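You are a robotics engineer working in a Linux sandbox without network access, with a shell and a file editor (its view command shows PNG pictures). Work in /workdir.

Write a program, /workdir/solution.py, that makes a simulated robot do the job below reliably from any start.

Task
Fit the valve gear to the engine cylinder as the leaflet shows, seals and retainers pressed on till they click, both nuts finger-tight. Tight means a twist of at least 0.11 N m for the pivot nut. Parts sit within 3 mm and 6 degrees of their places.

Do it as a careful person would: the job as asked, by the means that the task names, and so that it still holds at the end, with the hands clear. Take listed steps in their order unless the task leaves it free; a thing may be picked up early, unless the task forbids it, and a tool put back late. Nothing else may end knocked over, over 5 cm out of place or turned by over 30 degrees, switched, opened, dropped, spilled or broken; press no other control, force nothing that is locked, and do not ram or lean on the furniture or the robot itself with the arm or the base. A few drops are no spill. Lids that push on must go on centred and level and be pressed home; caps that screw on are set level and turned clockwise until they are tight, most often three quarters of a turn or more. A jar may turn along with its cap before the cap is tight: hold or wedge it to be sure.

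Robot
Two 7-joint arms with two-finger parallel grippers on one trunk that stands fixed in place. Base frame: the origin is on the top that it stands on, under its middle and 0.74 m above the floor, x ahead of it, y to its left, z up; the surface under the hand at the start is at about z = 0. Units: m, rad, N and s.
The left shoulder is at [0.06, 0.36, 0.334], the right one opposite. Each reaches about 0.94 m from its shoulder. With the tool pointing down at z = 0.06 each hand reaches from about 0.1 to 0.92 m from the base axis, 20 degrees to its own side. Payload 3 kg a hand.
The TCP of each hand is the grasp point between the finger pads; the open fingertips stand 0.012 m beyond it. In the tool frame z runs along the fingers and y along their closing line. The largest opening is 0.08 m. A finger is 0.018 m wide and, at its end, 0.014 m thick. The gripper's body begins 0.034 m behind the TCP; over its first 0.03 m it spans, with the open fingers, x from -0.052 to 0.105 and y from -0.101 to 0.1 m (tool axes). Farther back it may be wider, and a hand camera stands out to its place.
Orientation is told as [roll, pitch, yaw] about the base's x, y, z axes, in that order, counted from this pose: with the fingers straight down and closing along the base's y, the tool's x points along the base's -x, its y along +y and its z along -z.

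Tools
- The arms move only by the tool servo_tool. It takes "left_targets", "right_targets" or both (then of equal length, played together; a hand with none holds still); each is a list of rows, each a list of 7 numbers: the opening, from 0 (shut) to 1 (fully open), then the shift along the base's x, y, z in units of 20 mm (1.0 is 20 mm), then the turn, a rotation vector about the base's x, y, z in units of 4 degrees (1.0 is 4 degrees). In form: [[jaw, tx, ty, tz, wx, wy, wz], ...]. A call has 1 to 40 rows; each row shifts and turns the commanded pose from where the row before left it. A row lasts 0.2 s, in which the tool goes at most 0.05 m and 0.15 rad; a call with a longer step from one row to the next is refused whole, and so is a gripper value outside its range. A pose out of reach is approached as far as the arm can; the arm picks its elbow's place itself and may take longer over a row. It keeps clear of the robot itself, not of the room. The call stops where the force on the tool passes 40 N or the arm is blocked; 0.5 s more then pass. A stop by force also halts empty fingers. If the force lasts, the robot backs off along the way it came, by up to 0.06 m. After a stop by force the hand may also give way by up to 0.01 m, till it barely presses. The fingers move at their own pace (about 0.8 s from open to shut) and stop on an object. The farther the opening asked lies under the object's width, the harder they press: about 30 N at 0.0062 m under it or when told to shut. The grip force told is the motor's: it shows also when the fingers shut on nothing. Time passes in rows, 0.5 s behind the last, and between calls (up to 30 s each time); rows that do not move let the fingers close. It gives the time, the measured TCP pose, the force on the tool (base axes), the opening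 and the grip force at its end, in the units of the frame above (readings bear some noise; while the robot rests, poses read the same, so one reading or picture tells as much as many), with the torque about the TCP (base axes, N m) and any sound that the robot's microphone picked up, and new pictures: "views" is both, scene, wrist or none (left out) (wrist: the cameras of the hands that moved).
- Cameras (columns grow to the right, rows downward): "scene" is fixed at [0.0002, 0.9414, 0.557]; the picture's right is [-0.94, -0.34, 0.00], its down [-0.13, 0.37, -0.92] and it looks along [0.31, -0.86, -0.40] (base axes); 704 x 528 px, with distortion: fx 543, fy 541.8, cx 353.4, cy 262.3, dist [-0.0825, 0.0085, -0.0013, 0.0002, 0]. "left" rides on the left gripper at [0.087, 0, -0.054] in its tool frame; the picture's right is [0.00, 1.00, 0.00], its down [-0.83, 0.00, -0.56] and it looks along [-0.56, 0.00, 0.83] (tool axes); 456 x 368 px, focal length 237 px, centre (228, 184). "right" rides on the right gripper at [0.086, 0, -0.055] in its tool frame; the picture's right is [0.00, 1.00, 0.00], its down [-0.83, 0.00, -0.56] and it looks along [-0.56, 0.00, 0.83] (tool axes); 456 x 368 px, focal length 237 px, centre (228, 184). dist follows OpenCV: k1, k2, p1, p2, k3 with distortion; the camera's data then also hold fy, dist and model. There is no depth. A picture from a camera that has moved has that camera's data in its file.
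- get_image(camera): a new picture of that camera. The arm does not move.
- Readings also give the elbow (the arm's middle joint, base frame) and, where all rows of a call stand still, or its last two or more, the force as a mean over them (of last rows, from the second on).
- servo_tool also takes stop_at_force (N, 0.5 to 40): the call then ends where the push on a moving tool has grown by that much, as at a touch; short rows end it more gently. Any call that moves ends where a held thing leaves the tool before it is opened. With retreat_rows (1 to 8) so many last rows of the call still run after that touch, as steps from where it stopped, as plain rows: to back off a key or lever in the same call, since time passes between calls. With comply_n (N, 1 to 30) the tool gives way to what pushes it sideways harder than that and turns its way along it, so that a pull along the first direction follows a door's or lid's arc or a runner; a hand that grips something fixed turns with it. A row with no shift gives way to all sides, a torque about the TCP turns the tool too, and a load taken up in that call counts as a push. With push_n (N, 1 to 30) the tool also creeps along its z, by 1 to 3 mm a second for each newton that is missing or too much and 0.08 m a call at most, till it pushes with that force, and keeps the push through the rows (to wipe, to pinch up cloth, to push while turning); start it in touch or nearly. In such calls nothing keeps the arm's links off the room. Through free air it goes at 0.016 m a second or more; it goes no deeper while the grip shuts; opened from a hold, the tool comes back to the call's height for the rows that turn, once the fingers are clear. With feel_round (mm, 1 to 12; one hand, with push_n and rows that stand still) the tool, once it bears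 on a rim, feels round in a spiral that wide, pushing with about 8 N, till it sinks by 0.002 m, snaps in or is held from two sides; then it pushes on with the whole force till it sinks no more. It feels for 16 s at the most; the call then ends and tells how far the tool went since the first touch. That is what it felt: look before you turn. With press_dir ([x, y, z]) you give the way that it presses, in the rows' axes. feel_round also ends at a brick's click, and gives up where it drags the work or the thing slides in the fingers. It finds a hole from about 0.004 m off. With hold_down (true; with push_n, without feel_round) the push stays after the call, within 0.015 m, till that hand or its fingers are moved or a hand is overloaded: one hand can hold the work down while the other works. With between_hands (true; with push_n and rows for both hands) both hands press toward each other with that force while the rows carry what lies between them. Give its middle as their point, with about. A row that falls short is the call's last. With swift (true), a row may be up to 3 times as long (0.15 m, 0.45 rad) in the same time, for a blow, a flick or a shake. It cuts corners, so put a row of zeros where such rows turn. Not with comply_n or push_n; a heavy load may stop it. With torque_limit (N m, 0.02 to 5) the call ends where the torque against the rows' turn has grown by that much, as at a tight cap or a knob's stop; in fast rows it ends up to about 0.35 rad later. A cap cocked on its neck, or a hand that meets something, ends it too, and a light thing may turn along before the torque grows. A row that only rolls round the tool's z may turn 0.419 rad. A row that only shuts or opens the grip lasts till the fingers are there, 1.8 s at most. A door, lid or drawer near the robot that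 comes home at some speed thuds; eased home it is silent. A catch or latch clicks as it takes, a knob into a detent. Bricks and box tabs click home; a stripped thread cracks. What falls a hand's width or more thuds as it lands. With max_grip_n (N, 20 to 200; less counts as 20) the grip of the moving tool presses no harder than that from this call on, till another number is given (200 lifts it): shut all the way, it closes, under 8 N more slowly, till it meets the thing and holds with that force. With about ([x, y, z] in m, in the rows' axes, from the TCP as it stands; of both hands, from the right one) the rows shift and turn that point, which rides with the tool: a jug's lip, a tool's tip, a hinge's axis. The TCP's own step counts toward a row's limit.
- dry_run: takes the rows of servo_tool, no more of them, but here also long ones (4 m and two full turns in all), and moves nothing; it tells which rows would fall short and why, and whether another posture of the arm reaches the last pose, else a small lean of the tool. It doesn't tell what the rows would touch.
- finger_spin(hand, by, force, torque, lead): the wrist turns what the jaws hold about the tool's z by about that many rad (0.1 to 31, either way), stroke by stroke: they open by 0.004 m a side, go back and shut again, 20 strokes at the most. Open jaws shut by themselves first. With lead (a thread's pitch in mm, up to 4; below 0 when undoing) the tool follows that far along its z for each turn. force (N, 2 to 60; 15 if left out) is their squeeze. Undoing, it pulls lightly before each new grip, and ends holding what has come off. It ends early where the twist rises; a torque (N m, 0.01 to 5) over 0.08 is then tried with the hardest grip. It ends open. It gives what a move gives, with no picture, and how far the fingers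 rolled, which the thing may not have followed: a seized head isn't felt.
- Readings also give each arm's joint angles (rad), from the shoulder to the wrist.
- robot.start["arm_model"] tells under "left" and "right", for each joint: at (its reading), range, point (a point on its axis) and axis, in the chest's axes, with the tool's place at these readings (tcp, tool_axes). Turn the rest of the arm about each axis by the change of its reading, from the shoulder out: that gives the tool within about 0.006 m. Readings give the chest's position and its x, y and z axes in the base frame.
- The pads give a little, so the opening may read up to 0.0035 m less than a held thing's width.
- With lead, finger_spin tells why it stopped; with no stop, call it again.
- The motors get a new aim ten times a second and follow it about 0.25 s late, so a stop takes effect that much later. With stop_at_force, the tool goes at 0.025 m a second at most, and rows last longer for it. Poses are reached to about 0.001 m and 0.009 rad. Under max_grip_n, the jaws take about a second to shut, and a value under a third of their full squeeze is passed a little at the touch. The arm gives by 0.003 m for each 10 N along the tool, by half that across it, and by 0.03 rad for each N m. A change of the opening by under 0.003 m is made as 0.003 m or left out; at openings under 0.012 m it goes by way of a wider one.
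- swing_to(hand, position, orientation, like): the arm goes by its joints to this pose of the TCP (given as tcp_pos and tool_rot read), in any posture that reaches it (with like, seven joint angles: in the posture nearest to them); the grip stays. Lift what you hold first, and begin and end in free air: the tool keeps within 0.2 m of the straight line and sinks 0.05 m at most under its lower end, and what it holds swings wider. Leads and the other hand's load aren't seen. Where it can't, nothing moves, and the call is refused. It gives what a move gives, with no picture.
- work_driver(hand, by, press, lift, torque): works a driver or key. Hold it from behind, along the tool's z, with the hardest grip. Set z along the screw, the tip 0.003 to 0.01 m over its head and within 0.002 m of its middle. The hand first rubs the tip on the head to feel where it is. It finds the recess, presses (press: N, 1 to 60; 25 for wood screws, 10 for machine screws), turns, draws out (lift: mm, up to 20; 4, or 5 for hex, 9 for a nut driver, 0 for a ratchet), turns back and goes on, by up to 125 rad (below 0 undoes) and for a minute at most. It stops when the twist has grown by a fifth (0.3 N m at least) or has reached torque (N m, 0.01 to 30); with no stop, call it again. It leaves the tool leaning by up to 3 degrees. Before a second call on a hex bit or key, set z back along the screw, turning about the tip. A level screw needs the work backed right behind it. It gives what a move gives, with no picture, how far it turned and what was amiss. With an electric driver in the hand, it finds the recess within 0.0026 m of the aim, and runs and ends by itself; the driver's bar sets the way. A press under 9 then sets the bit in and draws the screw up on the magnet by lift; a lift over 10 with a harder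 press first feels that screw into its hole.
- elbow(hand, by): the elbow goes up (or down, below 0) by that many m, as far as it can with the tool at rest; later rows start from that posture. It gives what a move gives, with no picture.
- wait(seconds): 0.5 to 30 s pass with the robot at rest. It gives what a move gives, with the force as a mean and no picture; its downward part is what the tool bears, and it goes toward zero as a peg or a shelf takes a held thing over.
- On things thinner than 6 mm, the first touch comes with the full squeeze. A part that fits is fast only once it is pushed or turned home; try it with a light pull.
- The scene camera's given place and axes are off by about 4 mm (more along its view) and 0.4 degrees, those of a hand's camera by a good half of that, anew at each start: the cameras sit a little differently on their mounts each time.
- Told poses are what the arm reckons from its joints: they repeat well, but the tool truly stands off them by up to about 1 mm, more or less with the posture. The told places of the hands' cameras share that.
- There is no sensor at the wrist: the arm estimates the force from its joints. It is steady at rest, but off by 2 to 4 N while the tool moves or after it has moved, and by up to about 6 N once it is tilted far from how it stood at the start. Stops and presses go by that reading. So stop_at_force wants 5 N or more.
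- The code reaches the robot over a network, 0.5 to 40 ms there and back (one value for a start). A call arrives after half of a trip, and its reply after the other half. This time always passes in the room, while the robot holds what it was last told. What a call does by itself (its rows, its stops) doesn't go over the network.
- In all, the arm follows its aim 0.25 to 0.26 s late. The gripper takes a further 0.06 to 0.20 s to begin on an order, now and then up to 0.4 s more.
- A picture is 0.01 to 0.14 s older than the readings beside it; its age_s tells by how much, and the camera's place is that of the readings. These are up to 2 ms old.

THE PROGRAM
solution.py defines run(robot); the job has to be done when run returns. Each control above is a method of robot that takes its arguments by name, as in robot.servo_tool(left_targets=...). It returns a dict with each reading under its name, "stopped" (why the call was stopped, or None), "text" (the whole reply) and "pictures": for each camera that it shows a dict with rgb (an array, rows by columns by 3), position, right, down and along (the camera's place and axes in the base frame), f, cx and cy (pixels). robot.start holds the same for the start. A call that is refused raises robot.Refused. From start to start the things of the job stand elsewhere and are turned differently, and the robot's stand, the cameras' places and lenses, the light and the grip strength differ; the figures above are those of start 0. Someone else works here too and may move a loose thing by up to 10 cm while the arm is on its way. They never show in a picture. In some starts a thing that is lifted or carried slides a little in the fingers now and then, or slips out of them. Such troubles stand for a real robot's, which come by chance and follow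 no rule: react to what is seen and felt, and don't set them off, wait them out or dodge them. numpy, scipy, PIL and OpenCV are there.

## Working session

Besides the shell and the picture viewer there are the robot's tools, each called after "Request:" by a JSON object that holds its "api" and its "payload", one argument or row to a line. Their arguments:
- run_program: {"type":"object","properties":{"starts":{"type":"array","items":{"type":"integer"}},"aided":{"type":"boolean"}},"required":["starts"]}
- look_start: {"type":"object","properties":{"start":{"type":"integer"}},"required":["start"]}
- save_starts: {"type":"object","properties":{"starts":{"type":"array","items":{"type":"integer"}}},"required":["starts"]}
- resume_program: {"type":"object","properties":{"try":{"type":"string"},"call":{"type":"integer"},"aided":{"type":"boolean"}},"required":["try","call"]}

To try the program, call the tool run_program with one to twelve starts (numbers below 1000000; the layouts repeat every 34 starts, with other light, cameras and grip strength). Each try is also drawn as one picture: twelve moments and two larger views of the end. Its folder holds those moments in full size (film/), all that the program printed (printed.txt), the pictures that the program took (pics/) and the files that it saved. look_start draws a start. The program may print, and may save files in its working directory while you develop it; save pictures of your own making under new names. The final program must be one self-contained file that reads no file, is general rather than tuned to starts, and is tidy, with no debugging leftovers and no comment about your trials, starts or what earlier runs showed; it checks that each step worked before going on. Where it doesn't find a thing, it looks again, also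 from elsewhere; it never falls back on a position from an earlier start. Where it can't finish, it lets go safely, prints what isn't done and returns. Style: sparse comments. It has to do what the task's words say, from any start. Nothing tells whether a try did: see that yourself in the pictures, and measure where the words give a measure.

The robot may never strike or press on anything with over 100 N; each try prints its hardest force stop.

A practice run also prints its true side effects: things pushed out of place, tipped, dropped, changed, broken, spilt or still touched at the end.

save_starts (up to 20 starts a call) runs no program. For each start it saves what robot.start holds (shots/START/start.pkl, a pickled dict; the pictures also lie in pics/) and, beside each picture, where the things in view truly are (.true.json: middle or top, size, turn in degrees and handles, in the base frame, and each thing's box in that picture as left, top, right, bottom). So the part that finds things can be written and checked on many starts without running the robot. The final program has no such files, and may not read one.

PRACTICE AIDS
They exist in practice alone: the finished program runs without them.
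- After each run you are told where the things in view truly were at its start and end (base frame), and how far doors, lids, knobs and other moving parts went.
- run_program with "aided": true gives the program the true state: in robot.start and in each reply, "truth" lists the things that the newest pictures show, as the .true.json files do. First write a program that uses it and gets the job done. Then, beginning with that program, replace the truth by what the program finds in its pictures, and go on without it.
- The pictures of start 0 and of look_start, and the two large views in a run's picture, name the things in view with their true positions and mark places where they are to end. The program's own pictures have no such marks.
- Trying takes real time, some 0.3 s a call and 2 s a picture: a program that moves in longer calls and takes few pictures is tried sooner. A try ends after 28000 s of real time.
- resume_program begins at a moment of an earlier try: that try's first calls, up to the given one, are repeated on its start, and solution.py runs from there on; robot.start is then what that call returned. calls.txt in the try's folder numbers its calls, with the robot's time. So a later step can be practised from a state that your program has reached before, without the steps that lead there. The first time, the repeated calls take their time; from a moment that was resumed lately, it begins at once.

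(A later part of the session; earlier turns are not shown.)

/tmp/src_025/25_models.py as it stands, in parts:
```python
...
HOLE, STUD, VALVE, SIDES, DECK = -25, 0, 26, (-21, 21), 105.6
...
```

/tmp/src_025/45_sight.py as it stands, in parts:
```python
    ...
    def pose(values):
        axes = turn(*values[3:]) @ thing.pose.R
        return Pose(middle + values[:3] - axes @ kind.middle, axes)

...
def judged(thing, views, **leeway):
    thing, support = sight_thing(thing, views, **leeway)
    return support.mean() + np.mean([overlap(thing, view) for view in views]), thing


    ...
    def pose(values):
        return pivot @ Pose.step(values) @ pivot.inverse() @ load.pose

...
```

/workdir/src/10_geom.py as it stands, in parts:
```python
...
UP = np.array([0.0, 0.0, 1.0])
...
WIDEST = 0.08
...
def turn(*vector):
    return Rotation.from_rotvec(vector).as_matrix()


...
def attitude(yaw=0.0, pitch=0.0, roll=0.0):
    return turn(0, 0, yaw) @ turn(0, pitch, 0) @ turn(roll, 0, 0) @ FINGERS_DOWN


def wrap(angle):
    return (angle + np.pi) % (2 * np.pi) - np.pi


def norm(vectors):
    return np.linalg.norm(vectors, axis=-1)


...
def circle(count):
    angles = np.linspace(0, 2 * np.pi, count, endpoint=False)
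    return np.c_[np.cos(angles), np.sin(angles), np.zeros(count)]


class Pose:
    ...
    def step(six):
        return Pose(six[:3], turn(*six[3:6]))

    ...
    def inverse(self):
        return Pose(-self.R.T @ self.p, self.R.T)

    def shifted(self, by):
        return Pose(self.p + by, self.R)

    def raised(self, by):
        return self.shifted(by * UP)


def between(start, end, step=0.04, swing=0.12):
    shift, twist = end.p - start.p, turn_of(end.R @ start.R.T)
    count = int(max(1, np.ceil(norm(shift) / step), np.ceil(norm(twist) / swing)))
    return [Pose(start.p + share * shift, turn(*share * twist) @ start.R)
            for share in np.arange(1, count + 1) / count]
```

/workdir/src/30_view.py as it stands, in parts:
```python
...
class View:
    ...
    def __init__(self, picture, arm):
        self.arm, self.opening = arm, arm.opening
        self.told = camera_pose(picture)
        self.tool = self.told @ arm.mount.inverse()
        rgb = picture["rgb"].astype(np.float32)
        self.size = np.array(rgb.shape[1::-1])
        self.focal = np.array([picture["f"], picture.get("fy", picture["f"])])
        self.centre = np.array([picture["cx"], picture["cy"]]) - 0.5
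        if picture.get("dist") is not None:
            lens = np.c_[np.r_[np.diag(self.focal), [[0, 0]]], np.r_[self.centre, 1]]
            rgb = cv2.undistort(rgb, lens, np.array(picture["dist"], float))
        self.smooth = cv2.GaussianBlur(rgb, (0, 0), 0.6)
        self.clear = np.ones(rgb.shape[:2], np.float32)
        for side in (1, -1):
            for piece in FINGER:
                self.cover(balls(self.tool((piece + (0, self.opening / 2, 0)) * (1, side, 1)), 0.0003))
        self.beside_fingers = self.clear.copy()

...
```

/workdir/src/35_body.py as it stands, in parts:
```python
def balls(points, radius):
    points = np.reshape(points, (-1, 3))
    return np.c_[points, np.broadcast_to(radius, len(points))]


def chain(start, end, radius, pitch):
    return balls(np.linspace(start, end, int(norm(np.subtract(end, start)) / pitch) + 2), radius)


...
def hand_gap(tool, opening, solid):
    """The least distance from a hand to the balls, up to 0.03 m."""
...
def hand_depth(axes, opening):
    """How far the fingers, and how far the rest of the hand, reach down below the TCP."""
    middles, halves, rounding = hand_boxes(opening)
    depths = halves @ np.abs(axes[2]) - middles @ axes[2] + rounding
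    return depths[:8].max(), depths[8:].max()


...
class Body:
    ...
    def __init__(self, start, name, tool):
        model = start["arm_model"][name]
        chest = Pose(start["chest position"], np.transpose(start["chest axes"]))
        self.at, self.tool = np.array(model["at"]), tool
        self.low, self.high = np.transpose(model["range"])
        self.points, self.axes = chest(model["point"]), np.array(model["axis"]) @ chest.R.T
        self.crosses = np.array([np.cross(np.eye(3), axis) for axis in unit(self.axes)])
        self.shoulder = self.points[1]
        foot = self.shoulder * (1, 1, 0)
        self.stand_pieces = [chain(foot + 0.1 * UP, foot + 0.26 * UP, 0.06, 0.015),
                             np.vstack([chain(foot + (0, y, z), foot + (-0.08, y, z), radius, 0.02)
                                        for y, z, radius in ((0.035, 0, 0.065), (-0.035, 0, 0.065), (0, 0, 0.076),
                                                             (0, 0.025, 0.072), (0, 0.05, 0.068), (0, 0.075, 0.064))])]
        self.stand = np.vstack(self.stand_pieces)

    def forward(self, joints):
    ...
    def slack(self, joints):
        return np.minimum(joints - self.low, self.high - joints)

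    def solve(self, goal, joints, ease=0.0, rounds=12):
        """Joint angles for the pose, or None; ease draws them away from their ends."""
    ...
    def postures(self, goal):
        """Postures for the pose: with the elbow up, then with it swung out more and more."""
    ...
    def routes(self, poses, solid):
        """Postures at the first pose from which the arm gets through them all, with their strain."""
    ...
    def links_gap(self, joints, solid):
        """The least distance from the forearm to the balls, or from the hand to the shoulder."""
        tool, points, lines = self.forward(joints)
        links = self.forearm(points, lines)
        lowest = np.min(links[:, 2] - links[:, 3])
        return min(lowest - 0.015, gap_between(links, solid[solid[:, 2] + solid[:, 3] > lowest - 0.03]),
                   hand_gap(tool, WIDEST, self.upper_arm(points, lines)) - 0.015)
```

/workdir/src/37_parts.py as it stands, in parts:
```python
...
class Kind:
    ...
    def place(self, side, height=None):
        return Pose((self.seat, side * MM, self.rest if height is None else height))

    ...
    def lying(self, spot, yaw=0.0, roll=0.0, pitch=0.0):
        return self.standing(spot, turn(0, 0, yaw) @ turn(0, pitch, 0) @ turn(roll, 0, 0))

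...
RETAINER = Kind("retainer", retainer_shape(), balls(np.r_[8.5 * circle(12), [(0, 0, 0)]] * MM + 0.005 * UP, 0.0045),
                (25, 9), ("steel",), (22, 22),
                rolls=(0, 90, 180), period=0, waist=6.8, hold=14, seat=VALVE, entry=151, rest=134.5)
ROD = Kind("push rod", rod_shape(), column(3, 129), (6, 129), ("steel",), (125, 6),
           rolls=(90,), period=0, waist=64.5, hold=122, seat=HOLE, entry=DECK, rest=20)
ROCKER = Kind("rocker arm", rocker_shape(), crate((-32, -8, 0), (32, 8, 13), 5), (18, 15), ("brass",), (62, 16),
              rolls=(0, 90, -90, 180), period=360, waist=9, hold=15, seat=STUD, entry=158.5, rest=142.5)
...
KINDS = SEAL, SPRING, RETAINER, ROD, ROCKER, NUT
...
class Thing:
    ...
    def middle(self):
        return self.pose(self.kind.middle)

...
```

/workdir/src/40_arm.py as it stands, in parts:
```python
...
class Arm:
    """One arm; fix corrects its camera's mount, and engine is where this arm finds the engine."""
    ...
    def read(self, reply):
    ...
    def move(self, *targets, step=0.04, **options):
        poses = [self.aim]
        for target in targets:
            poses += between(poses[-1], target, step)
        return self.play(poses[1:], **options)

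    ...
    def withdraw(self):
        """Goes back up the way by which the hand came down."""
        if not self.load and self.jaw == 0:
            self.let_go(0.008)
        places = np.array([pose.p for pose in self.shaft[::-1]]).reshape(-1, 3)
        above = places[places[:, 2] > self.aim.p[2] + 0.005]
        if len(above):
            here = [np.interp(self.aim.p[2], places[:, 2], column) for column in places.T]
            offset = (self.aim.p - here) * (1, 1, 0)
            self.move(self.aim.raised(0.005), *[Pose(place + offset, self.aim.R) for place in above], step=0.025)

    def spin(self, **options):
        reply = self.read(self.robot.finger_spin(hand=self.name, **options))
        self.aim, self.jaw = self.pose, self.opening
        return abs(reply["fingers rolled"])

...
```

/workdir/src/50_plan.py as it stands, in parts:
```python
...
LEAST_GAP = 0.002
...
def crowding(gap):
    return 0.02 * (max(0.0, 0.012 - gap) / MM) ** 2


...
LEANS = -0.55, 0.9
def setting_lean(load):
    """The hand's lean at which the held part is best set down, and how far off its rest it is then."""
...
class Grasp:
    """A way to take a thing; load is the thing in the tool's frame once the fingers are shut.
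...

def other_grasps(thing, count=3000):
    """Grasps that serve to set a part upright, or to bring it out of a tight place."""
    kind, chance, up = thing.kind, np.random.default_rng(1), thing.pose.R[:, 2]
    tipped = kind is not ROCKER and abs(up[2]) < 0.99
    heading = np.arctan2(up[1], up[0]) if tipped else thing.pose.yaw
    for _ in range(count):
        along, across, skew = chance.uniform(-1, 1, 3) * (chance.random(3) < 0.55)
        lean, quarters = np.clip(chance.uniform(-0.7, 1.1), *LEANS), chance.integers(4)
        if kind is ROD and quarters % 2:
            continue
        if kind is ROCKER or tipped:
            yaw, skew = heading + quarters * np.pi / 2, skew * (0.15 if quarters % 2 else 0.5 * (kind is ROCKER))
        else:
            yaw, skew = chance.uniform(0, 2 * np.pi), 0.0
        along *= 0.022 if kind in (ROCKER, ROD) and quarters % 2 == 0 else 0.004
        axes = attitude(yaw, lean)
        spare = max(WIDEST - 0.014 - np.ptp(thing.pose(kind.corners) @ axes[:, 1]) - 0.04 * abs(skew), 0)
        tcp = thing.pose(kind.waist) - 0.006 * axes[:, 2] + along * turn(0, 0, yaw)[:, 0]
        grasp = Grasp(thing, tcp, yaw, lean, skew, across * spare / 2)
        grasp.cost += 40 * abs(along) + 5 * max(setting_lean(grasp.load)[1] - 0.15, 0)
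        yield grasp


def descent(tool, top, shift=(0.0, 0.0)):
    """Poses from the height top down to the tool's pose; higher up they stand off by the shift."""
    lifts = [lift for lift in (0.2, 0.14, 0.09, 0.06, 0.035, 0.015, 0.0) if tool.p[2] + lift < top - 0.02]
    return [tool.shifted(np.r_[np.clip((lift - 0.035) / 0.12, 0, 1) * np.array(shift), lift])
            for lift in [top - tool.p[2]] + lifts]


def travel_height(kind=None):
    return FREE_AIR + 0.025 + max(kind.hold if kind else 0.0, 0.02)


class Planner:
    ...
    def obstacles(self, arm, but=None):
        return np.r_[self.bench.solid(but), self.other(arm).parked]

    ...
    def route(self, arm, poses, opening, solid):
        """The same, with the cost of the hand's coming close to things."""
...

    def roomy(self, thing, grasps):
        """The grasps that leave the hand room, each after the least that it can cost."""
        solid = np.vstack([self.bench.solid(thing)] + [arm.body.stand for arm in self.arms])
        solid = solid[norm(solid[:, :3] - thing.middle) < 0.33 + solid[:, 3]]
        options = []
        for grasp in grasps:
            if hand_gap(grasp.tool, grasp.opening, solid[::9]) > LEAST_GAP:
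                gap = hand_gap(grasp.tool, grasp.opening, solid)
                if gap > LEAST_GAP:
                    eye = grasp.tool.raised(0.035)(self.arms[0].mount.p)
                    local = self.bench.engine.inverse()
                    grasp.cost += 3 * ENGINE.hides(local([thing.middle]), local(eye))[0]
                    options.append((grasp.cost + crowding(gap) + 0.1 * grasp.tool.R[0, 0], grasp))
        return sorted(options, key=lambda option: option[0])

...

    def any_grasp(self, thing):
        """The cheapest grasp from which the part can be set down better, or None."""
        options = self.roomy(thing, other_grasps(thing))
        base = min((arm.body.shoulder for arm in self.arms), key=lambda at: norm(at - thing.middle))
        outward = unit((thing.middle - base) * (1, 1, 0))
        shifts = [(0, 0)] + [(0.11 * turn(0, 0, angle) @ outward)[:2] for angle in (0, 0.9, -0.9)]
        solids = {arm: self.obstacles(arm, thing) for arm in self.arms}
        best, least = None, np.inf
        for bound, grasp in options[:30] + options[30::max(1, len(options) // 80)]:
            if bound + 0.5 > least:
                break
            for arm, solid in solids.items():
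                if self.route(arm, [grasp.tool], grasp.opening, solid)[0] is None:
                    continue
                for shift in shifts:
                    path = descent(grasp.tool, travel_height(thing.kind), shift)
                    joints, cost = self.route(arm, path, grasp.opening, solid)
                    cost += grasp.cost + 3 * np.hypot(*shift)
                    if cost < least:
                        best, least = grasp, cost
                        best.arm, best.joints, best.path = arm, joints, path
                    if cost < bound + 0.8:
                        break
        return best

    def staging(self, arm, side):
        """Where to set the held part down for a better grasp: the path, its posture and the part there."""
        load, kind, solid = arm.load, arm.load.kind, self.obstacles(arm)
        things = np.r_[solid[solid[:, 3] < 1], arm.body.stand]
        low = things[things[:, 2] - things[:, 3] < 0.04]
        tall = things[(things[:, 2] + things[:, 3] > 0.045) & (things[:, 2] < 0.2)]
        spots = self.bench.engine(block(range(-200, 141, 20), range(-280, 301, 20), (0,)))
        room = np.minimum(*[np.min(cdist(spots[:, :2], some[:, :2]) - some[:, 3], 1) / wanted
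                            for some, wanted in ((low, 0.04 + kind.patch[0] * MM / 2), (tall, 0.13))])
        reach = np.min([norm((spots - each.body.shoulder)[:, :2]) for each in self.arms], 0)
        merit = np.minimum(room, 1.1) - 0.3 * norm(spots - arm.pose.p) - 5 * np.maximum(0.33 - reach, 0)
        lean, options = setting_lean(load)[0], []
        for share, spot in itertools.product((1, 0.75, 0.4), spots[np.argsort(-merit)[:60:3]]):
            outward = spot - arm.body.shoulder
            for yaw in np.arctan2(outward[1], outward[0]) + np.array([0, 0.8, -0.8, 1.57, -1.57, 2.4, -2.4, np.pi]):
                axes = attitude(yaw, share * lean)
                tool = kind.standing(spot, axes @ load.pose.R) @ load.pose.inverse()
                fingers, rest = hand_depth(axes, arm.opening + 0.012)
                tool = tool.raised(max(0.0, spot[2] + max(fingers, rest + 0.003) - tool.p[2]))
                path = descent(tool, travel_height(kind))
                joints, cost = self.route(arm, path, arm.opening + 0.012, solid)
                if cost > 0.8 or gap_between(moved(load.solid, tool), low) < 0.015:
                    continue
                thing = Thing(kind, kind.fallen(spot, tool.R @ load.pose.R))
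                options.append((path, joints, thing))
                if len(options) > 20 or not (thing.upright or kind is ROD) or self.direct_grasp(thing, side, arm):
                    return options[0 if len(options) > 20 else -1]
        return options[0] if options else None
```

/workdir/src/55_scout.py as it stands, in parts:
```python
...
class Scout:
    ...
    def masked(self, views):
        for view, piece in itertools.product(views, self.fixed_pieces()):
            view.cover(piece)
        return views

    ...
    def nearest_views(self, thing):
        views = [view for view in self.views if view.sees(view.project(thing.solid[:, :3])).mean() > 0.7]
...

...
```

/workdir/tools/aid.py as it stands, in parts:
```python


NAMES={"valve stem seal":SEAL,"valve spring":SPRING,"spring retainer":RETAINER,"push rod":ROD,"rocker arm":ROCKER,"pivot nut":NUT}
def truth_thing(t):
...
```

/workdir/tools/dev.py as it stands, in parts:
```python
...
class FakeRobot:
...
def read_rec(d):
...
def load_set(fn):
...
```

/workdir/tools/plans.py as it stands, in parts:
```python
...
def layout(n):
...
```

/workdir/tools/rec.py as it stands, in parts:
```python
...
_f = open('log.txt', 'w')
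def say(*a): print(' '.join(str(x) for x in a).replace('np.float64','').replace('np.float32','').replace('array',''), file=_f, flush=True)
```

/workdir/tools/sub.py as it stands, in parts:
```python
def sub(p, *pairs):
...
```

```bash
cd /workdir; cat tools/sub.py; cat > /tmp/e1.py <<'E'
exec(open('tools/sub.py').read())
sub('src/35_body.py',("        self.stand = np.vstack(self.stand_pieces)\n",
"""        # The robot keeps its hands out of a drum round the foot.
        self.stand = np.r_[self.stand_pieces[0], chain(foot, foot + 0.09 * UP, 0.105, 0.015),
                           balls(foot + 0.085 * circle(40) + 0.131 * UP, 0.02)]
"""))
E
python3 /tmp/e1.py; OMP_NUM_THREADS=1 timeout 550 python3 tools/plans.py 4 19 25 15; cat /tmp/d4.py
```

```text
def sub(p, *pairs):
    s=open(p).read()
    for a,b in pairs:
        if isinstance(a,tuple):
            i=s.index(a[0]); j=s.index(a[1],i) if a[1] else len(s); s=s[:i]+b+s[j:]
        else:
            assert a in s,(p,a); s=s.replace(a,b)
    open(p,'w').write(s)
4 12 [0.34 0.38] r l l* l l NONE:retainer[-104.  -22.] r l r l* r stage-nut-r(0.0) l* 7s
19 12 [0.34 0.08] stage-sea-r(1.2) l* l* l r r r r r stage-roc-l(0.4) l* l l stage-nut-r(0.4) r* 10s
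25 12 [0.34 0.38] l l* l* l r l r l NONE:rocker arm[-113.   71.] l* stage-nut-l(1.8) l* stage-nut-r(0.1) l* 22s
15 11 [0.34 0.08] r r r stage-spr-r(0.4) r r r r r stage-roc-r(0.0) r l l 5s
__name__='x'; exec(open('/workdir/tools/plans.py').read())
import collections
for n,kind in((4,RETAINER),(25,ROCKER)):
    job=layout(n); b=job.bench; P=job.planner
    for k in KINDS[:KINDS.index(kind)]:
        b.loose=[t for t in b.loose if t.kind is not k]; b.fitted+=[(k,s) for s in SIDES]
    th=min([t for t in b.loose if t.kind is kind],key=lambda t:t.middle[0]+abs(t.middle[1]-.4))
    print(n,th.middle*1000,np.degrees(th.pose.yaw),[(t.kind.name[:3],(t.middle[:2]*1000).round()) for t in b.loose])
    opts=P.roomy(th,itertools.chain(plain_grasps(th),other_grasps(th,12000))); print(len(opts))
    for arm in job.arms:
        solid=P.obstacles(arm,th); C=collections.Counter(); shown=0
        for bd,g in opts[::max(1,len(opts)//400)]:
            hg=hand_gap(g.tool,g.opening,np.r_[solid,arm.body.stand])
            if hg<LEAST_GAP: C['hand']+=1; continue
            Q=list(arm.body.postures(g.tool))
            if not Q: C['ik']+=1; continue
            gaps=[arm.body.links_gap(q,solid) for q in Q]
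            if max(gaps)<.005: C['links %d'%(max(gaps)*100)]+=1; continue
            if P.route(arm,[g.tool],g.opening,solid)[0] is None: C['slack']+=1; continue
            C['ok']+=1; shown+=1
            if shown<5: print('  ',arm.name,round(bd,2),round(np.degrees(wrap(g.tool.yaw-np.pi))),np.arcsin(g.tool.R[2,0]).round(2),round(hg*1000),Q[np.argmax(gaps)])
        print(arm.name,dict(C))
```

```bash
cd /workdir; OMP_NUM_THREADS=1 timeout 550 python3 /tmp/d4.py; python3 - <<'E'
import cv2,numpy as np
a=[cv2.imread(f'/workdir/shots/{n}/pics/000_scene.png') for n in (4,25)]
cv2.imwrite('/workdir/v/a.png',np.hstack(a))
E
```

```text
4 [236.  358.    4.5] 43.0 [('pus', array([420., 204.])), ('roc', array([324., 223.])), ('pus', array([420., 156.])), ('ret', array([314., 688.])), ('nut', array([549., 161.])), ('ret', array([236., 358.])), ('nut', array([226., 302.])), ('roc', array([169.,  82.]))]
0
left {}
right {}
25 [227.  451.    7.5] -143.0 [('roc', array([227., 451.])), ('nut', array([168., 480.])), ('nut', array([354., 261.])), ('roc', array([163.,  70.]))]
190
   left 1.03 -160 -0.01 10 [-1.26  0.32  0.33  2.92 -2.18  0.13 -1.54]
   left 1.17 -163 -0.02 14 [-1.11  0.31  0.21  2.9  -2.21  0.09 -1.54]
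   left 1.26 -164 -0.03 14 [-1.02  0.31  0.13  2.9  -2.17  0.07 -1.58]
   left 1.31 -166 -0.01 18 [-1.18  0.32  0.27  2.91 -2.22  0.11 -1.6 ]
left {'ok': 67, 'links -2': 34, 'links 0': 24, 'links -1': 29, 'slack': 7, 'links -3': 12, 'ik': 17}
right {'ik': 90, 'hand': 100}
```

View /workdir/v/a.png

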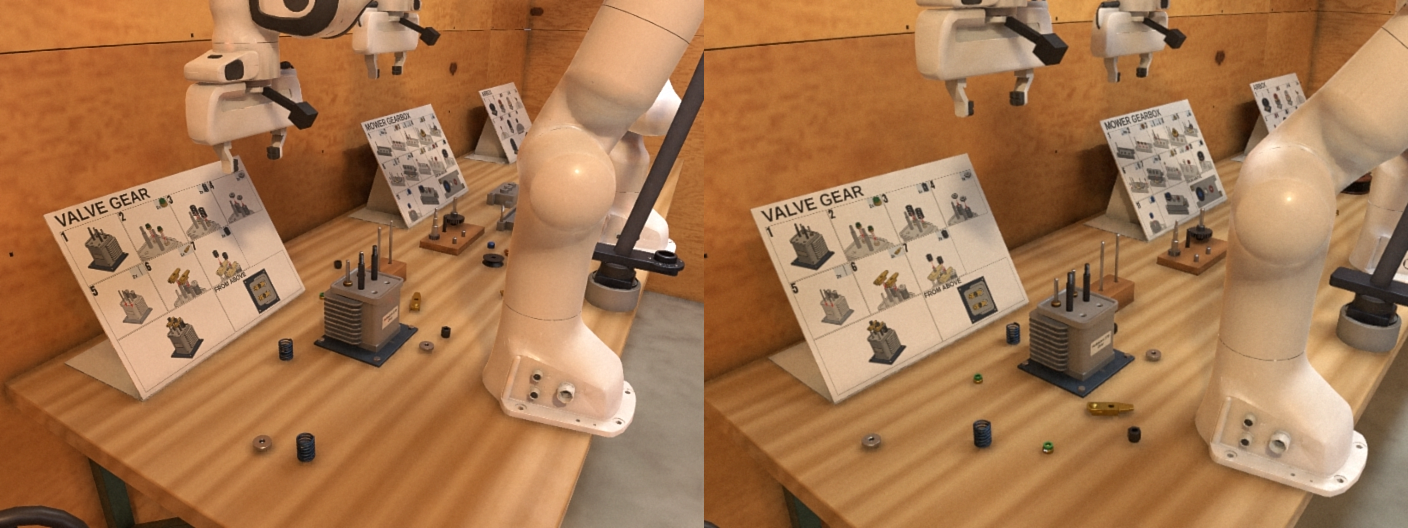

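```bash
cd /workdir; cat > /tmp/d5.py <<'E'
__name__='x'; exec(open('/workdir/tools/plans.py').read())
import collections
from scipy.optimize import differential_evolution
def setup(n,kind):
    job=layout(n); b=job.bench
    for k in KINDS[:KINDS.index(kind)]:
        b.loose=[t for t in b.loose if t.kind is not k]; b.fitted+=[(k,s) for s in SIDES]
    return job,min([t for t in b.loose if t.kind is kind],key=lambda t:t.middle[0]+abs(t.middle[1]-.4))
job,th=setup(25,ROCKER); P=job.planner; L,R=job.arms
opts=P.roomy(th,other_grasps(th)); print(len(opts)); solid=P.obstacles(L,th); k=0
for bd,g in opts:
    if P.route(L,[g.tool],g.opening,solid)[0] is None: continue
    k+=1
    if k>3: break
    for ang in (0.5,1.4,2.0):
        path=descent(g.tool,travel_height(ROCKER),.11*np.array([np.cos(ang),np.sin(ang)]))
        for q in list(L.body.postures(g.tool))[:5]:
            if L.body.links_gap(q,solid)<.005: continue
            s=[]
            for p in path[::-1]:
                q=L.body.solve(p,q)
                if q is None: s.append('ik'); break
                s.append('%d/%d/%.2f'%(hand_gap(p,g.opening,np.r_[solid,L.body.stand])*1000,L.body.links_gap(q,solid)*1000,L.body.slack(q).min()))
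            print(round(bd,2),ang,s)
job,th=setup(4,RETAINER); P=job.planner; L,R=job.arms
solid=np.r_[job.bench.solid(th),L.body.stand]; solid=solid[norm(solid[:,:3]-th.middle)<.3+solid[:,3]]
def tool(v):
    yaw,lean,roll,along,across=v; A=attitude(yaw,lean,roll); op=min(.08,.025+.008+2*abs(across))
    t=Pose(th.middle*(1,1,0)+along*turn(0,0,yaw)[:,0]+across*turn(0,0,yaw)[:,1],A)
    return t.raised(hand_depth(A,op)[0]+.001).shifted(-.006*A[:,2]*(1,1,0)),op
for roll in (0.001,.1,.25):
  for al in (.004,.007):
    r=differential_evolution(lambda v:-hand_gap(*tool(v),solid),[(-3.2,3.2),(-.6,.9),(-roll,roll),(-al,al),(-.023,.023)],seed=1,maxiter=40,popsize=20,tol=1e-4,polish=False)
    print(roll,al,r.x.round(3),round(-r.fun*1000,1))
E
OMP_NUM_THREADS=1 timeout 550 python3 /tmp/d5.py
```

```text
55
1.03 0.5 ['10/15/0.12', '10/15/0.07', 'ik']
1.03 0.5 ['10/15/0.05', 'ik']
1.03 1.4 ['10/15/0.12', '10/15/0.07', 'ik']
1.03 1.4 ['10/15/0.05', 'ik']
1.03 2.0 ['10/15/0.12', '10/15/0.07', 'ik']
1.03 2.0 ['10/15/0.05', 'ik']
1.54 0.5 ['12/6/0.04', 'ik']
1.54 0.5 ['12/5/0.04', 'ik']
1.54 1.4 ['12/6/0.04', 'ik']
1.54 1.4 ['12/5/0.04', 'ik']
1.54 2.0 ['12/6/0.04', 'ik']
1.54 2.0 ['12/5/0.04', 'ik']
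1.58 0.5 ['10/15/0.09', '10/15/0.06', 'ik']
1.58 0.5 ['10/11/0.06', '10/5/0.03', 'ik']
1.58 0.5 ['10/5/0.05', '10/4/0.02', 'ik']
1.58 1.4 ['10/15/0.09', '10/15/0.06', 'ik']
1.58 1.4 ['10/11/0.06', '10/5/0.03', 'ik']
1.58 1.4 ['10/5/0.05', '10/4/0.02', 'ik']
1.58 2.0 ['10/15/0.09', '10/15/0.06', 'ik']
1.58 2.0 ['10/11/0.06', '10/5/0.03', 'ik']
1.58 2.0 ['10/5/0.05', '10/4/0.02', 'ik']
0.001 0.004 [ 0.67 -0.04 -0.   -0.   -0.01] 3.2
0.001 0.007 [ 2.71 -0.07 -0.    0.01  0.02] 5.2
0.1 0.004 [ 2.67 -0.06 -0.07  0.    0.02] 5.2
0.1 0.007 [ 2.7  -0.11 -0.1   0.01  0.02] 5.9
0.25 0.004 [ 0.71 -0.05  0.17 -0.    0.  ] 3.6
0.25 0.007 [ 2.71 -0.15 -0.22  0.01  0.02] 6.2
```

```bash
cd /workdir; cat > /tmp/e2.py <<'E'
exec(open('tools/sub.py').read())
sub('src/50_plan.py',
(("def other_grasps(","def descent("),'''def odd_grasp(thing, traits):
    """A grasp that serves to set a part upright, or to bring it out of a tight place.

    Its five traits go from -1 to 1.
    """
    kind, up = thing.kind, thing.pose.R[:, 2]
    heading, lean, along, across, skew = traits
    lean, yaw, lengthwise = np.clip(0.2 + 0.9 * lean, *LEANS), np.pi * heading, False
    if kind is ROCKER or abs(up[2]) < 0.99:
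        quarters = 2 * round(heading) if kind is ROD else round(2 * heading)
        yaw = quarters * np.pi / 2 + (thing.pose.yaw if kind is ROCKER else np.arctan2(up[1], up[0]))
        skew *= 0.15 if quarters % 2 else 0.5 * (kind is ROCKER)
        lengthwise = kind in (ROCKER, ROD) and quarters % 2 == 0
    else:
        skew = 0.0
    along *= 0.022 if lengthwise else 0.004
    axes = attitude(yaw, lean)
    spare = max(WIDEST - 0.014 - np.ptp(thing.pose(kind.corners) @ axes[:, 1]) - 0.04 * abs(skew), 0)
    tcp = thing.pose(kind.waist) - 0.006 * axes[:, 2] + along * turn(0, 0, yaw)[:, 0]
    grasp = Grasp(thing, tcp, yaw, lean, skew, across * spare / 2)
    grasp.cost += 40 * abs(along) + 5 * max(setting_lean(grasp.load)[1] - 0.15, 0)
    return grasp


'''),
(("def descent(","def travel_height"),'''def descent(tool, top, shift=(0.0, 0.0), ramp=(0.035, 0.155)):
    """Poses from the height top down to the tool's pose; above the ramp they stand off by the shift."""
    lifts = [lift for lift in (0.2, 0.14, 0.09, 0.06, 0.035, 0.015, 0.0) if tool.p[2] + lift < top - 0.02]
    return [tool.shifted(np.r_[np.interp(lift, ramp, (0, 1)) * np.array(shift), lift])
            for lift in [top - tool.p[2]] + lifts]


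'''),
(("    def roomy(","        options = []\n        for grasp in grasps"),'''    def surroundings(self, thing):
        solid = np.vstack([self.bench.solid(thing)] + [arm.body.stand for arm in self.arms])
        return solid[norm(solid[:, :3] - thing.middle) < 0.33 + solid[:, 3]]

    def roomy(self, thing, grasps):
        """The grasps that leave the hand room, each after the least that it can cost."""
        solid = self.surroundings(thing)
'''),
(("    def any_grasp(","        base = min("),'''    def any_grasp(self, thing):
        """The cheapest grasp from which the part can be set down better, or None."""
        chance = np.random.default_rng(1)
        traits = chance.uniform(-1, 1, (3000, 5)) * (chance.random((3000, 5)) < (1, 1, 0.55, 0.55, 0.55))
        return self.cheapest(thing, [odd_grasp(thing, some) for some in traits]) \\
            or self.cheapest(thing, self.wriggled(thing, traits, chance))

    def wriggled(self, thing, starts, chance):
        """Grasps for a very tight place: the roomiest of the starts, changed bit by bit for more room."""
        solid = self.surroundings(thing)

        def room(traits):
            grasp = odd_grasp(thing, traits)
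            return min(hand_gap(grasp.tool, grasp.opening, solid), 0.008) - 0.001 * grasp.cost

        for traits in sorted(starts, key=room)[-50:]:
            best = room(traits)
            for spread in np.linspace(0.3, 0.05, 80):
                trial = np.clip(traits + spread * chance.normal(size=5) * (0.1, 0.3, 1, 1, 1), -1, 1)
                best, traits = max((best, traits), (room(trial), trial), key=operator.itemgetter(0))
            yield odd_grasp(thing, traits)

    def cheapest(self, thing, grasps):
        options = self.roomy(thing, grasps)
'''),
("""        shifts = [(0, 0)] + [(0.11 * turn(0, 0, angle) @ outward)[:2] for angle in (0, 0.9, -0.9)]
""","""        slants = [((0, 0), (0, 1))] + [((0.11 * turn(0, 0, angle) @ outward)[:2], ramp)
                                       for ramp in ((0.035, 0.155), (0.015, 0.09)) for angle in (0, 0.9, -0.9)]
"""),
("""                for shift in shifts:
                    path = descent(grasp.tool, travel_height(thing.kind), shift)""","""                for shift, ramp in slants:
                    path = descent(grasp.tool, travel_height(thing.kind), shift, ramp)"""),
("cost += grasp.cost + 3 * np.hypot(*shift)","cost += grasp.cost + 0.05 * np.hypot(*shift) / ramp[1] * 10"),
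)
sub('src/50_plan.py',("0.05 * np.hypot(*shift) / ramp[1] * 10","0.5 * np.hypot(*shift) / ramp[1]"))
E
python3 /tmp/e2.py; OMP_NUM_THREADS=1 timeout 550 python3 tools/plans.py 4 25
```

```text
4 12 [0.34 0.38] r l l* l l stage-ret-r(0.4) l* r l r l* r stage-nut-r(0.1) l* 16s
25 12 [0.34 0.38] l l* l* l r l r l NONE:rocker arm[-113.   71.] l* stage-nut-l(1.8) l* stage-nut-r(0.1) l* 33s
```

```bash
cd /workdir; cat > /tmp/d6.py <<'E'
exec(open('/tmp/d5.py').read().split('job,th=setup(25')[0])
job,th=setup(25,ROCKER); P=job.planner; L,R=job.arms
chance = np.random.default_rng(1)
traits = chance.uniform(-1, 1, (3000, 5)) * (chance.random((3000, 5)) < (1, 1, 0.55, 0.55, 0.55))
opts=P.roomy(th,[odd_grasp(th,t) for t in traits]); print(len(opts)); solid=P.obstacles(L,th); k=0
for bd,g in opts:
    if P.route(L,[g.tool],g.opening,solid)[0] is None: continue
    k+=1
    if k>40: break
    if k%5!=1: continue
    print(round(bd,2),'yaw',round(np.degrees(wrap(g.tool.yaw-np.pi))),'lean',np.arcsin(g.tool.R[2,0]).round(2),(g.tool.p*1000).round())
    for ang in (0.5,1.4):
        path=descent(g.tool,travel_height(ROCKER),.11*np.array([np.cos(ang),np.sin(ang)]),(.015,.09))
        for q in list(L.body.postures(g.tool))[:5]:
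            if L.body.links_gap(q,solid)<.005: continue
            s=[]; q0=q
            for p in path[::-1]:
                q=L.body.solve(p,q)
                if q is None: s.append('ik'); break
                s.append('%d/%d/%.2f'%(hand_gap(p,g.opening,np.r_[solid,L.body.stand])*1000,L.body.links_gap(q,solid)*1000,L.body.slack(q).min()))
            print('  ',ang,q0,s); break
print(L.body.low,L.body.high)
E
OMP_NUM_THREADS=1 timeout 550 python3 /tmp/d6.py
```

```text
55
1.33 yaw -166 lean 0.01 [227. 451.  15.]
   0.5 [-1.37  0.33  0.42  2.93 -2.22  0.16 -1.64] ['17/15/0.11', '17/15/0.08', 'ik']
   1.4 [-1.37  0.33  0.42  2.93 -2.22  0.16 -1.64] ['17/15/0.11', '17/15/0.08', 'ik']
1.57 yaw -155 lean 0.0 [226. 453.  15.]
   0.5 [-1.64  0.37  0.61  2.96 -2.12  0.24 -1.63] ['5/15/0.08', '5/15/0.04', 'ik']
   1.4 [-1.64  0.37  0.61  2.96 -2.12  0.24 -1.63] ['5/15/0.08', '5/15/0.04', 'ik']
1.85 yaw -166 lean 0.03 [237. 458.  15.]
   0.5 [ 1.22 -0.47 -2.31  2.97 -2.05  0.36 -1.97] ['12/15/0.07', '12/15/0.04', '-6/15/0.03', 'ik']
   1.4 [ 1.22 -0.47 -2.31  2.97 -2.05  0.36 -1.97] ['12/15/0.07', '12/15/0.04', '7/15/0.02', 'ik']
2.21 yaw -143 lean 0.07 [214. 468.  15.]
   0.5 [-1.11  0.31  0.22  2.87 -2.64  0.1  -0.75] ['4/15/0.17', '4/15/0.15', '-6/15/0.17', '-3/15/0.27', '15/15/0.15', '30/15/0.04', 'ik']
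   1.4 [-1.11  0.31  0.22  2.87 -2.64  0.1  -0.75] ['4/15/0.17', '4/15/0.15', '0/15/0.18', '19/15/0.27', '30/15/0.14', 'ik']
3.79 yaw -166 lean 0.09 [247. 452.  15.]
   0.5 [ 1.25 -0.49 -2.3   2.96 -2.21  0.36 -1.78] ['5/11/0.08', '5/5/0.06', '-6/15/0.08', 'ik']
   1.4 [ 1.25 -0.49 -2.3   2.96 -2.21  0.36 -1.78] ['5/11/0.08', '5/5/0.06', '0/15/0.07', 'ik']
[-2.86 -1.73 -2.86  0.1  -2.86 -0.58 -3.65] [2.86 1.73 2.86 3.04 2.86 3.12 2.08]
```

```bash
cd /workdir; cat > /tmp/e3.py <<'E'
exec(open('tools/sub.py').read())
sub('src/50_plan.py',
(("def descent(","def travel_height"),'''def descent(tool, top):
    lifts = [lift for lift in (0.2, 0.14, 0.09, 0.06, 0.035, 0.015, 0.0) if tool.p[2] + lift < top - 0.02]
    return [tool.raised(lift) for lift in [top - tool.p[2]] + lifts]


'''),
(("    def cheapest(","    def staging("),'''    def cheapest(self, thing, grasps):
        options = self.roomy(thing, grasps)
        options = options[:30] + options[30::max(1, len(options) // 80)]
        solids = {arm: self.obstacles(arm, thing) for arm in self.arms}
        best, least, barred = None, np.inf, []
        for (bound, grasp), arm in itertools.product(options, self.arms):
            path = descent(grasp.tool, travel_height(thing.kind))
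            if bound + 0.5 < least and self.route(arm, path[-2:], grasp.opening, solids[arm])[0] is not None:
                joints, cost = self.route(arm, path, grasp.opening, solids[arm])
                if joints is None and len(barred) < 20:
                    barred.append(grasp)
                    path = self.bent(arm, path, grasp.opening, solids[arm])
                    joints, cost = self.route(arm, path, grasp.opening, solids[arm])
                    cost += 0.5
                if grasp.cost + cost < least:
                    best, least = grasp, grasp.cost + cost
                    best.arm, best.joints, best.path = arm, joints, path
        return best

    def bent(self, arm, path, opening, solid):
        """The straight descent, bent higher up so that the arm gets through, if that can be done."""
        body, chance, near_hand = arm.body, np.random.default_rng(0), np.r_[solid, arm.body.stand]
        beam = [(0.0, path[-2:], joints) for joints, _ in body.routes(path[-2:], solid)]
        for rise in np.diff([pose.p[2] for pose in path[-2::-1]]):
            options = []
            for (cost, poses, joints), wander in itertools.product(beam, chance.normal(size=(14, 5))):
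                pose = Pose(poses[0].p + rise * np.r_[0.8 * wander[:2], 1], turn(*2 * rise * wander[2:]) @ poses[0].R)
                joints = body.solve(pose, joints)
                if joints is not None and body.slack(joints).min() > 0.05 and body.links_gap(joints, solid) > 0.005:
                    gap = min(hand_gap(step, opening, near_hand) for step in between(poses[0], pose, 0.02))
                    if gap > LEAST_GAP:
                        cost += crowding(gap) / 4 + 3 * max(0.3 - body.slack(joints).min(), 0) + 0.1 * norm(wander)
                        options.append((cost, [pose] + poses, joints))
            beam = sorted(options, key=operator.itemgetter(0))[:4]
        return beam[0][1] if beam else path

'''))
sub('src/40_arm.py',
(("        places = np.array([pose.p for pose in self.shaft","    def spin("),'''        if self.shaft[1:]:
            steps = [step for low, high in zip(self.shaft[::-1], self.shaft[-2::-1]) for step in between(low, high, 0.003)]
            here = min(steps, key=lambda step: abs(step.p[2] - self.aim.p[2]))
            above = [Pose(pose.p + (self.aim.p - here.p) * (1, 1, 0), pose.R @ here.R.T @ self.aim.R)
                     for pose in self.shaft[::-1] if pose.p[2] > self.aim.p[2] + 0.005]
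            if above:
                self.move(self.aim.raised(0.005), *above, step=0.025)

'''))
E
python3 /tmp/e3.py; grep -n "shaft" src/*.py | cut -c1-150;  OMP_NUM_THREADS=1 timeout 550 python3 tools/plans.py 4 25 19
```

```text
src/40_arm.py:12:        self.fix, self.engine, self.load, self.heard, self.shaft = Pose(), None, None, "", []
src/40_arm.py:90:        self.shaft = []
src/40_arm.py:98:        if self.shaft[1:]:
src/40_arm.py:99:            steps = [step for low, high in zip(self.shaft[::-1], self.shaft[-2::-1]) for step in between(low, high, 0.003)]
src/40_arm.py:102:                     for pose in self.shaft[::-1] if pose.p[2] > self.aim.p[2] + 0.005]
src/55_scout.py:37:                    arm.shaft = path
4 12 [0.34 0.38] r l l* l l stage-ret-r(1.0) l* r l r l* r stage-nut-r(0.1) l* 16s
25 12 [0.34 0.38] l l* l* l r l r l stage-roc-l(1.6) l* l* stage-nut-l(1.6) l* stage-nut-r(0.1) l* 31s
19 12 [0.34 0.08] stage-sea-r(1.2) l* l* l r r r r r stage-roc-l(0.4) l* l l stage-nut-r(0.4) r* 10s
```

```bash
cd /workdir; cat > /tmp/s1.py <<'E'
exec(open('/workdir/tools/dev.py').read())
import re
# true pose of the held part in the tool frame at each picture
for d in sorted(glob.glob('/workdir/runs/02[457]_*')):
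    if not os.path.exists(d+'/rec.pkl'): continue
    st,log=read_rec(d); arms={h:Arm(FakeRobot(st),h) for h in('left','right')}; prev={}
    for i,(n,k,o) in enumerate(log):
        for h,a in arms.items():
            if h+'_tcp_pos' in o: a.read(o)
        if n=='get_image':
            a=arms[k['camera']]
            if not .003<a.opening<.03 or a.opening>.026: prev.pop(a.name,None); continue
            T=[t for t in o.get('truth',[]) if t['name'] in NAMES]
            c=[(t,a.pose.inverse()(t['centre'])) for t in T]
            c=[(t,p) for t,p in c if abs(p[1])<.004 and abs(p[0])<.025 and -.01<p[2]<(.08 if t['name']=='push rod' else .03) and abs(NAMES[t['name']].width-a.opening)<.003]
            if not c: continue
            t,p=c[0]
            if a.name in prev and prev[a.name][0]==t['name'] and i-prev[a.name][3]<14:
                dp=(p-prev[a.name][1])*1000
                if norm(dp)>1.6 or abs(t['tilt']-prev[a.name][2])>1.5: print(d[14:],i,t['name'],dp.round(1),prev[a.name][2],t['tilt'])
                prev[a.name]=(t['name'],p,t['tilt'],i)
            else: prev[a.name]=(t['name'],p,t['tilt'],i)
E
OMP_NUM_THREADS=1 timeout 550 python3 /tmp/s1.py | awk '{print}' | head -70
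```

```text
024_start35 457 pivot nut [-0.8  0.7 -0.1] 0 2
025_start73 181 valve spring [-0.7 -0.2  0.3] 0 3
025_start74 127 valve spring [0.8 1.4 0.7] 0 0
025_start74 415 rocker arm [1.9 1.7 0. ] 0 0
025_start77 342 push rod [-0.1  0.6 -0.2] 2 0
025_start78 456 push rod [ 0.1  2.4 -0. ] 3 0
025_start79 199 valve spring [-0.9 -0.3  0.4] 0 3
025_start79 393 valve spring [0.9 0.  1.5] 0 0
025_start80 259 valve spring [-0.2 -0.4  0.1] 0 2
025_start80 359 spring retainer [ 0.1 -0.2  1.1] 2 0
027_start106 193 valve spring [ 0.5 -0.1  0.5] 0 3
027_start106 222 valve spring [ 0.1 -1.6  0.2] 0 0
027_start117 110 valve stem seal [-0.1  0.9  1.2] 10 1
027_start117 302 push rod [ 0.1  0.6 -0.1] 0 8
027_start119 251 spring retainer [ 0.9 -1.  -0.9] 1 1
027_start119 445 rocker arm [-0.1 -0.7  1.7] 0 4
027_start123 90 valve stem seal [ 0.3  0.1 -0.6] 4 2
027_start124 123 valve stem seal [-1.5 -0.2 -0.8] 3 3
027_start124 151 valve spring [1.1 0.2 0.3] 0 2
027_start124 420 rocker arm [0.2 1.5 0.1] 0 4
027_start124 572 pivot nut [ 0.4 -0.2 -0.8] 0 2
027_start125 228 valve spring [ 0.1 -0.5  4. ] 0 1
027_start125 844 pivot nut [0.  0.3 4.5] 0 4
```

```bash
cd /workdir; sed -i 's/prev\[a.name\]\[2\],t\[.tilt.\])$/prev[a.name][2],t["tilt"],"tool %.1f"%np.degrees(np.arccos(-a.pose.R[2,2])))/' /tmp/s1.py; OMP_NUM_THREADS=1 timeout 550 python3 /tmp/s1.py | cut -c1-80; grep -B3 -A8 'feel 9\|not home' runs/027_start125/log.txt | cut -c1-210 | head -60
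```

```text
024_start35 457 pivot nut [-0.8  0.7 -0.1] 0 2 tool 2.0
025_start73 181 valve spring [-0.7 -0.2  0.3] 0 3 tool 3.0
025_start74 127 valve spring [0.8 1.4 0.7] 0 0 tool 0.1
025_start74 415 rocker arm [1.9 1.7 0. ] 0 0 tool 0.1
025_start77 342 push rod [-0.1  0.6 -0.2] 2 0 tool 0.1
025_start78 456 push rod [ 0.1  2.4 -0. ] 3 0 tool 0.2
025_start79 199 valve spring [-0.9 -0.3  0.4] 0 3 tool 2.8
025_start79 393 valve spring [0.9 0.  1.5] 0 0 tool 0.1
025_start80 259 valve spring [-0.2 -0.4  0.1] 0 2 tool 2.3
025_start80 359 spring retainer [ 0.1 -0.2  1.1] 2 0 tool 0.2
027_start106 193 valve spring [ 0.5 -0.1  0.5] 0 3 tool 3.1
027_start106 222 valve spring [ 0.1 -1.6  0.2] 0 0 tool 0.3
027_start117 110 valve stem seal [-0.1  0.9  1.2] 10 1 tool 0.2
027_start117 302 push rod [ 0.1  0.6 -0.1] 0 8 tool 7.9
027_start119 251 spring retainer [ 0.9 -1.  -0.9] 1 1 tool 0.2
027_start119 445 rocker arm [-0.1 -0.7  1.7] 0 4 tool 0.0
027_start123 90 valve stem seal [ 0.3  0.1 -0.6] 4 2 tool 0.7
027_start124 123 valve stem seal [-1.5 -0.2 -0.8] 3 3 tool 0.1
027_start124 151 valve spring [1.1 0.2 0.3] 0 2 tool 2.4
027_start124 420 rocker arm [0.2 1.5 0.1] 0 4 tool 0.4
027_start124 572 pivot nut [ 0.4 -0.2 -0.8] 0 2 tool 2.5
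027_start125 228 valve spring [ 0.1 -0.5  4. ] 0 1 tool 0.5
027_start125 844 pivot nut [0.  0.3 4.5] 0 4 tool 0.3
  down 5.2 
  feel 4.8
  home 4.0  
TROUBLE the spring is not home [0.32 0.06 0.14] 
  on post spring -21 1.47 [0.87 0.52 0.72] 0.0 T[0, 2, 0]/0
  on post spring 21 0.3 [ 0.19 -0.14  0.08] -0.0 T[0, 43, -1]/0
  engine [-0.41  0.26  0.37] [0.67 0.61]
  regrip 0.0226
  down 0.1 
  home 0.0 stopped in row 3 (left hand):  
  lies 0 [(0, 1.28), (90, 0.95)] T[1, 0, -1]/0
spring 21 left True [131.71 -42.95  16.75] 0 lean 0.00
```

```bash
cd /workdir; ls /tmp/sets | head -50 | tr '\n' ' '; cat > /tmp/f1.py <<'E'
exec(open('/workdir/tools/dev.py').read())
M=[]
for fn in sorted(glob.glob('/tmp/sets/*')):
    job,V,T=load_set(fn); job.views=job.masked(V); out=[]
    for t in T:
        if t['name']!='rocker arm': continue
        th=truth_thing(t); th.pose=th.pose.shifted((.001,-.001,0)); views=job.nearest_views(th)
        if len(views)<2: continue
        s=[judged(Thing(ROCKER,ROCKER.lying(th.middle*(1,1,0),th.pose.yaw+f)),views)[0] for f in (0,np.pi)]
        M.append((round(s[0]-s[1],2),round(s[0],2),len(views)))
print(sorted(M))
E
OMP_NUM_THREADS=1 timeout 550 python3 /tmp/f1.py | sed 's/np.float64//g;s/np.float32//g'
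```

```text
024_35_4.pkl 024_41_194.pkl 024_41_4.pkl 024_41_524.pkl 024_41_60.pkl 024_41_724.pkl 025_71_304.pkl 025_71_4.pkl 025_73_203.pkl 025_73_4.pkl 025_74_164.pkl 025_74_3.pkl 025_76_4.pkl 025_77_313.pkl 025_77_4.pkl 025_77_407.pkl 025_78_122.pkl 025_78_4.pkl 025_78_401.pkl 025_79_226.pkl 025_79_268.pkl 025_79_3.pkl 025_80_4.pkl 025_80_67.pkl 025_81_3.pkl 025_82_138.pkl 025_82_201.pkl 025_82_273.pkl 025_82_321.pkl 025_82_4.pkl [((-0.07), (0.6), 3), ((0.12), (1.27), 3), ((0.15), (1.14), 3), ((0.19), (1.36), 3), ((0.19), (1.42), 3), ((0.22), (1.07), 3), ((0.22), (1.45), 3), ((0.23), (1.29), 3), ((0.23), (1.5), 2), ((0.24), (1.4), 3), ((0.24), (1.49), 3), ((0.25), (1.46), 3), ((0.25), (1.53), 2), ((0.26), (1.33), 3), ((0.26), (1.42), 3), ((0.26), (1.43), 3), ((0.26), (1.48), 3), ((0.26), (1.53), 3), ((0.28), (1.44), 3), ((0.28), (1.52), 2), ((0.29), (1.29), 3), ((0.3), (1.46), 3), ((0.3), (1.47), 3), ((0.3), (1.49), 3), ((0.31), (1.44), 3), ((0.31), (1.62), 3), ((0.31), (1.65), 3), ((0.32), (1.24), 3), ((0.32), (1.34), 3), ((0.32), (1.52), 3), ((0.32), (1.6), 3), ((0.33), (1.55), 3), ((0.33), (1.56), 3), ((0.33), (1.59), 2), ((0.33), (1.6), 3), ((0.33), (1.71), 2), ((0.34), (1.37), 3), ((0.34), (1.61), 3), ((0.34), (1.62), 3), ((0.35), (1.62), 3), ((0.35), (1.64), 3), ((0.35), (1.64), 3), ((0.36), (1.5), 3), ((0.36), (1.61), 3), ((0.37), (1.38), 2), ((0.38), (1.54), 3), ((0.39), (1.71), 3), ((0.4), (1.64), 3), ((0.41), (1.47), 3), ((0.41), (1.55), 3), ((0.41), (1.61), 3), ((0.41), (1.64), 3), ((0.43), (1.74), 3), ((0.45), (1.72), 2), ((0.46), (1.75), 3)]
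```

```bash
cd /workdir; grep -h -B3 'no longer there' runs/027_*/log.txt | cut -c1-170; grep -l 'no longer there' runs/027_*/log.txt
```

```text
seal 21 left True [151.49 -80.23   5.75] 0 lean 0.00
  see [-0.17 -0.18 -0.04] [0.82] 0.72 T[-1, 1, 0]/0
  see [ 0.01 -0.   -0.02] [0.84 0.06] 0.0 T[-8, -58, 0]/0
TROUBLE the seal is no longer there [0.49 0.3  0.05] 
--
nut -21 right False [-234.27  -40.48    7.47] 0 lean -0.35
  see [-0.22  0.7  -0.03] [0.77] 0.42 T[0, 0, -1]/0
  see [-0.06 -0.03 -0.08] [0.78 0.02] 0.0 T[-5, 80, -1]/0
TROUBLE the nut is no longer there [0.11 0.04 0.05] 
--
push rod -21 right True [  78.89 -206.73   71.54] 0 lean 0.00
  see [-1.08  0.04 -0.04] [0.05] 0.04 T[-3, 17, 0]/0
  see [-0.04 -0.38 -0.  ] [0.05 0.05] 0.02 T[-3, 17, 0]/0
TROUBLE the push rod is no longer there [ 0.42 -0.13  0.16] 
--
seal 21 right True [125.79  89.43   6.46] 0 lean 0.00
  see [-0.62 -1.09 -0.02] [0.05] 0.0 T[-40, -89, 0]/0
  see [-0.09 -0.59 -0.02] [0.05 0.05] 0.0 T[-40, -89, 0]/0
TROUBLE the seal is no longer there [0.42 0.17 0.05] 
runs/027_start106/log.txt
runs/027_start117/log.txt
runs/027_start120/log.txt
runs/027_start125/log.txt
```

```bash
cd /workdir; grep -h 'holder' runs/027_*/log.txt | cut -c1-110 | awk '{$1=$1};1' | sed 's/\[/ /g;s/\]/ /g;s/[(),]/ /g' | awk '{printf "%s %s %s | %s %s %s %s\n",$2,$3,$4,$5,$6,$7,$8}' | paste - - - | head -30; grep -h 'holder\|^push' runs/027_start120/log.txt
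```

```text
79.66 -198.98 0.41 | 0.45 0.62 0.53 0.54	79.76 -199.3 -0.16 | 0.5 0.59 0.51 0.5	79.66 -200.13 -0.99 | 0.48 0.59 0.46 0.53
79.59 -200.7 -0.81 | 0.59 0.61 0.55 0.62	79.1 -199.93 0.56 | 0.38 0.44 0.28 0.52	79.41 -182.8 1.05 | 0.03 0.04 0.07 0.09
79.37 -199.44 0.81 | 0.4 0.43 0.42 0.45	79.43 -200.24 -0.05 | 0.46 0.54 0.47 0.47	79.25 -200.22 0.51 | 0.49 0.52 0.5 0.54
79.24 -200.16 0.86 | 0.42 0.5 0.51 0.49	79.75 -200.1 0.06 | 0.09 0.11 0.1 0.12	79.57 -199.74 0.24 | 0.1 0.11 0.1 0.09
79.64 -201.27 0.44 | 0.13 0.1 0.18 0.11	79.76 -199.92 0.22 | 0.1 0.09 0.08 0.11	79.49 -199.42 -0.07 | 0.47 0.47 0.42 0.5
80.14 -199.71 -0.73 | 0.49 0.49 0.35 0.48	79.9 -199.49 0.29 | 0.24 0.34 0.28 0.23	79.78 -199.4 0.4 | 0.28 0.34 0.28 0.28
79.25 -199.8 -0.56 | 0.57 0.56 0.54 0.63	79.5 -199.66 -0.68 | 0.56 0.64 0.55 0.62	79.88 -200.14 -0.59 | 0.58 0.62 0.59 0.61
79.93 -181.88 -0.68 | 0.09 0.08 0.12 0.15	79.54 -199.45 0.15 | 0.53 0.63 0.55 0.62	
  holder [  79.41 -182.8     1.05] [([0.03, 0.04]), ([0.07, 0.09])]
push rod -21 right True [  78.89 -206.73   71.54] 0 lean 0.00
  holder [  79.37 -199.44    0.81] [([0.4 , 0.43]), ([0.42, 0.45])]
push rod -21 left True [  79.79 -223.77   71.06] 0 lean 0.00
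push rod 21 left True [  79.46 -175.88   71.05] 0 lean 0.00
```

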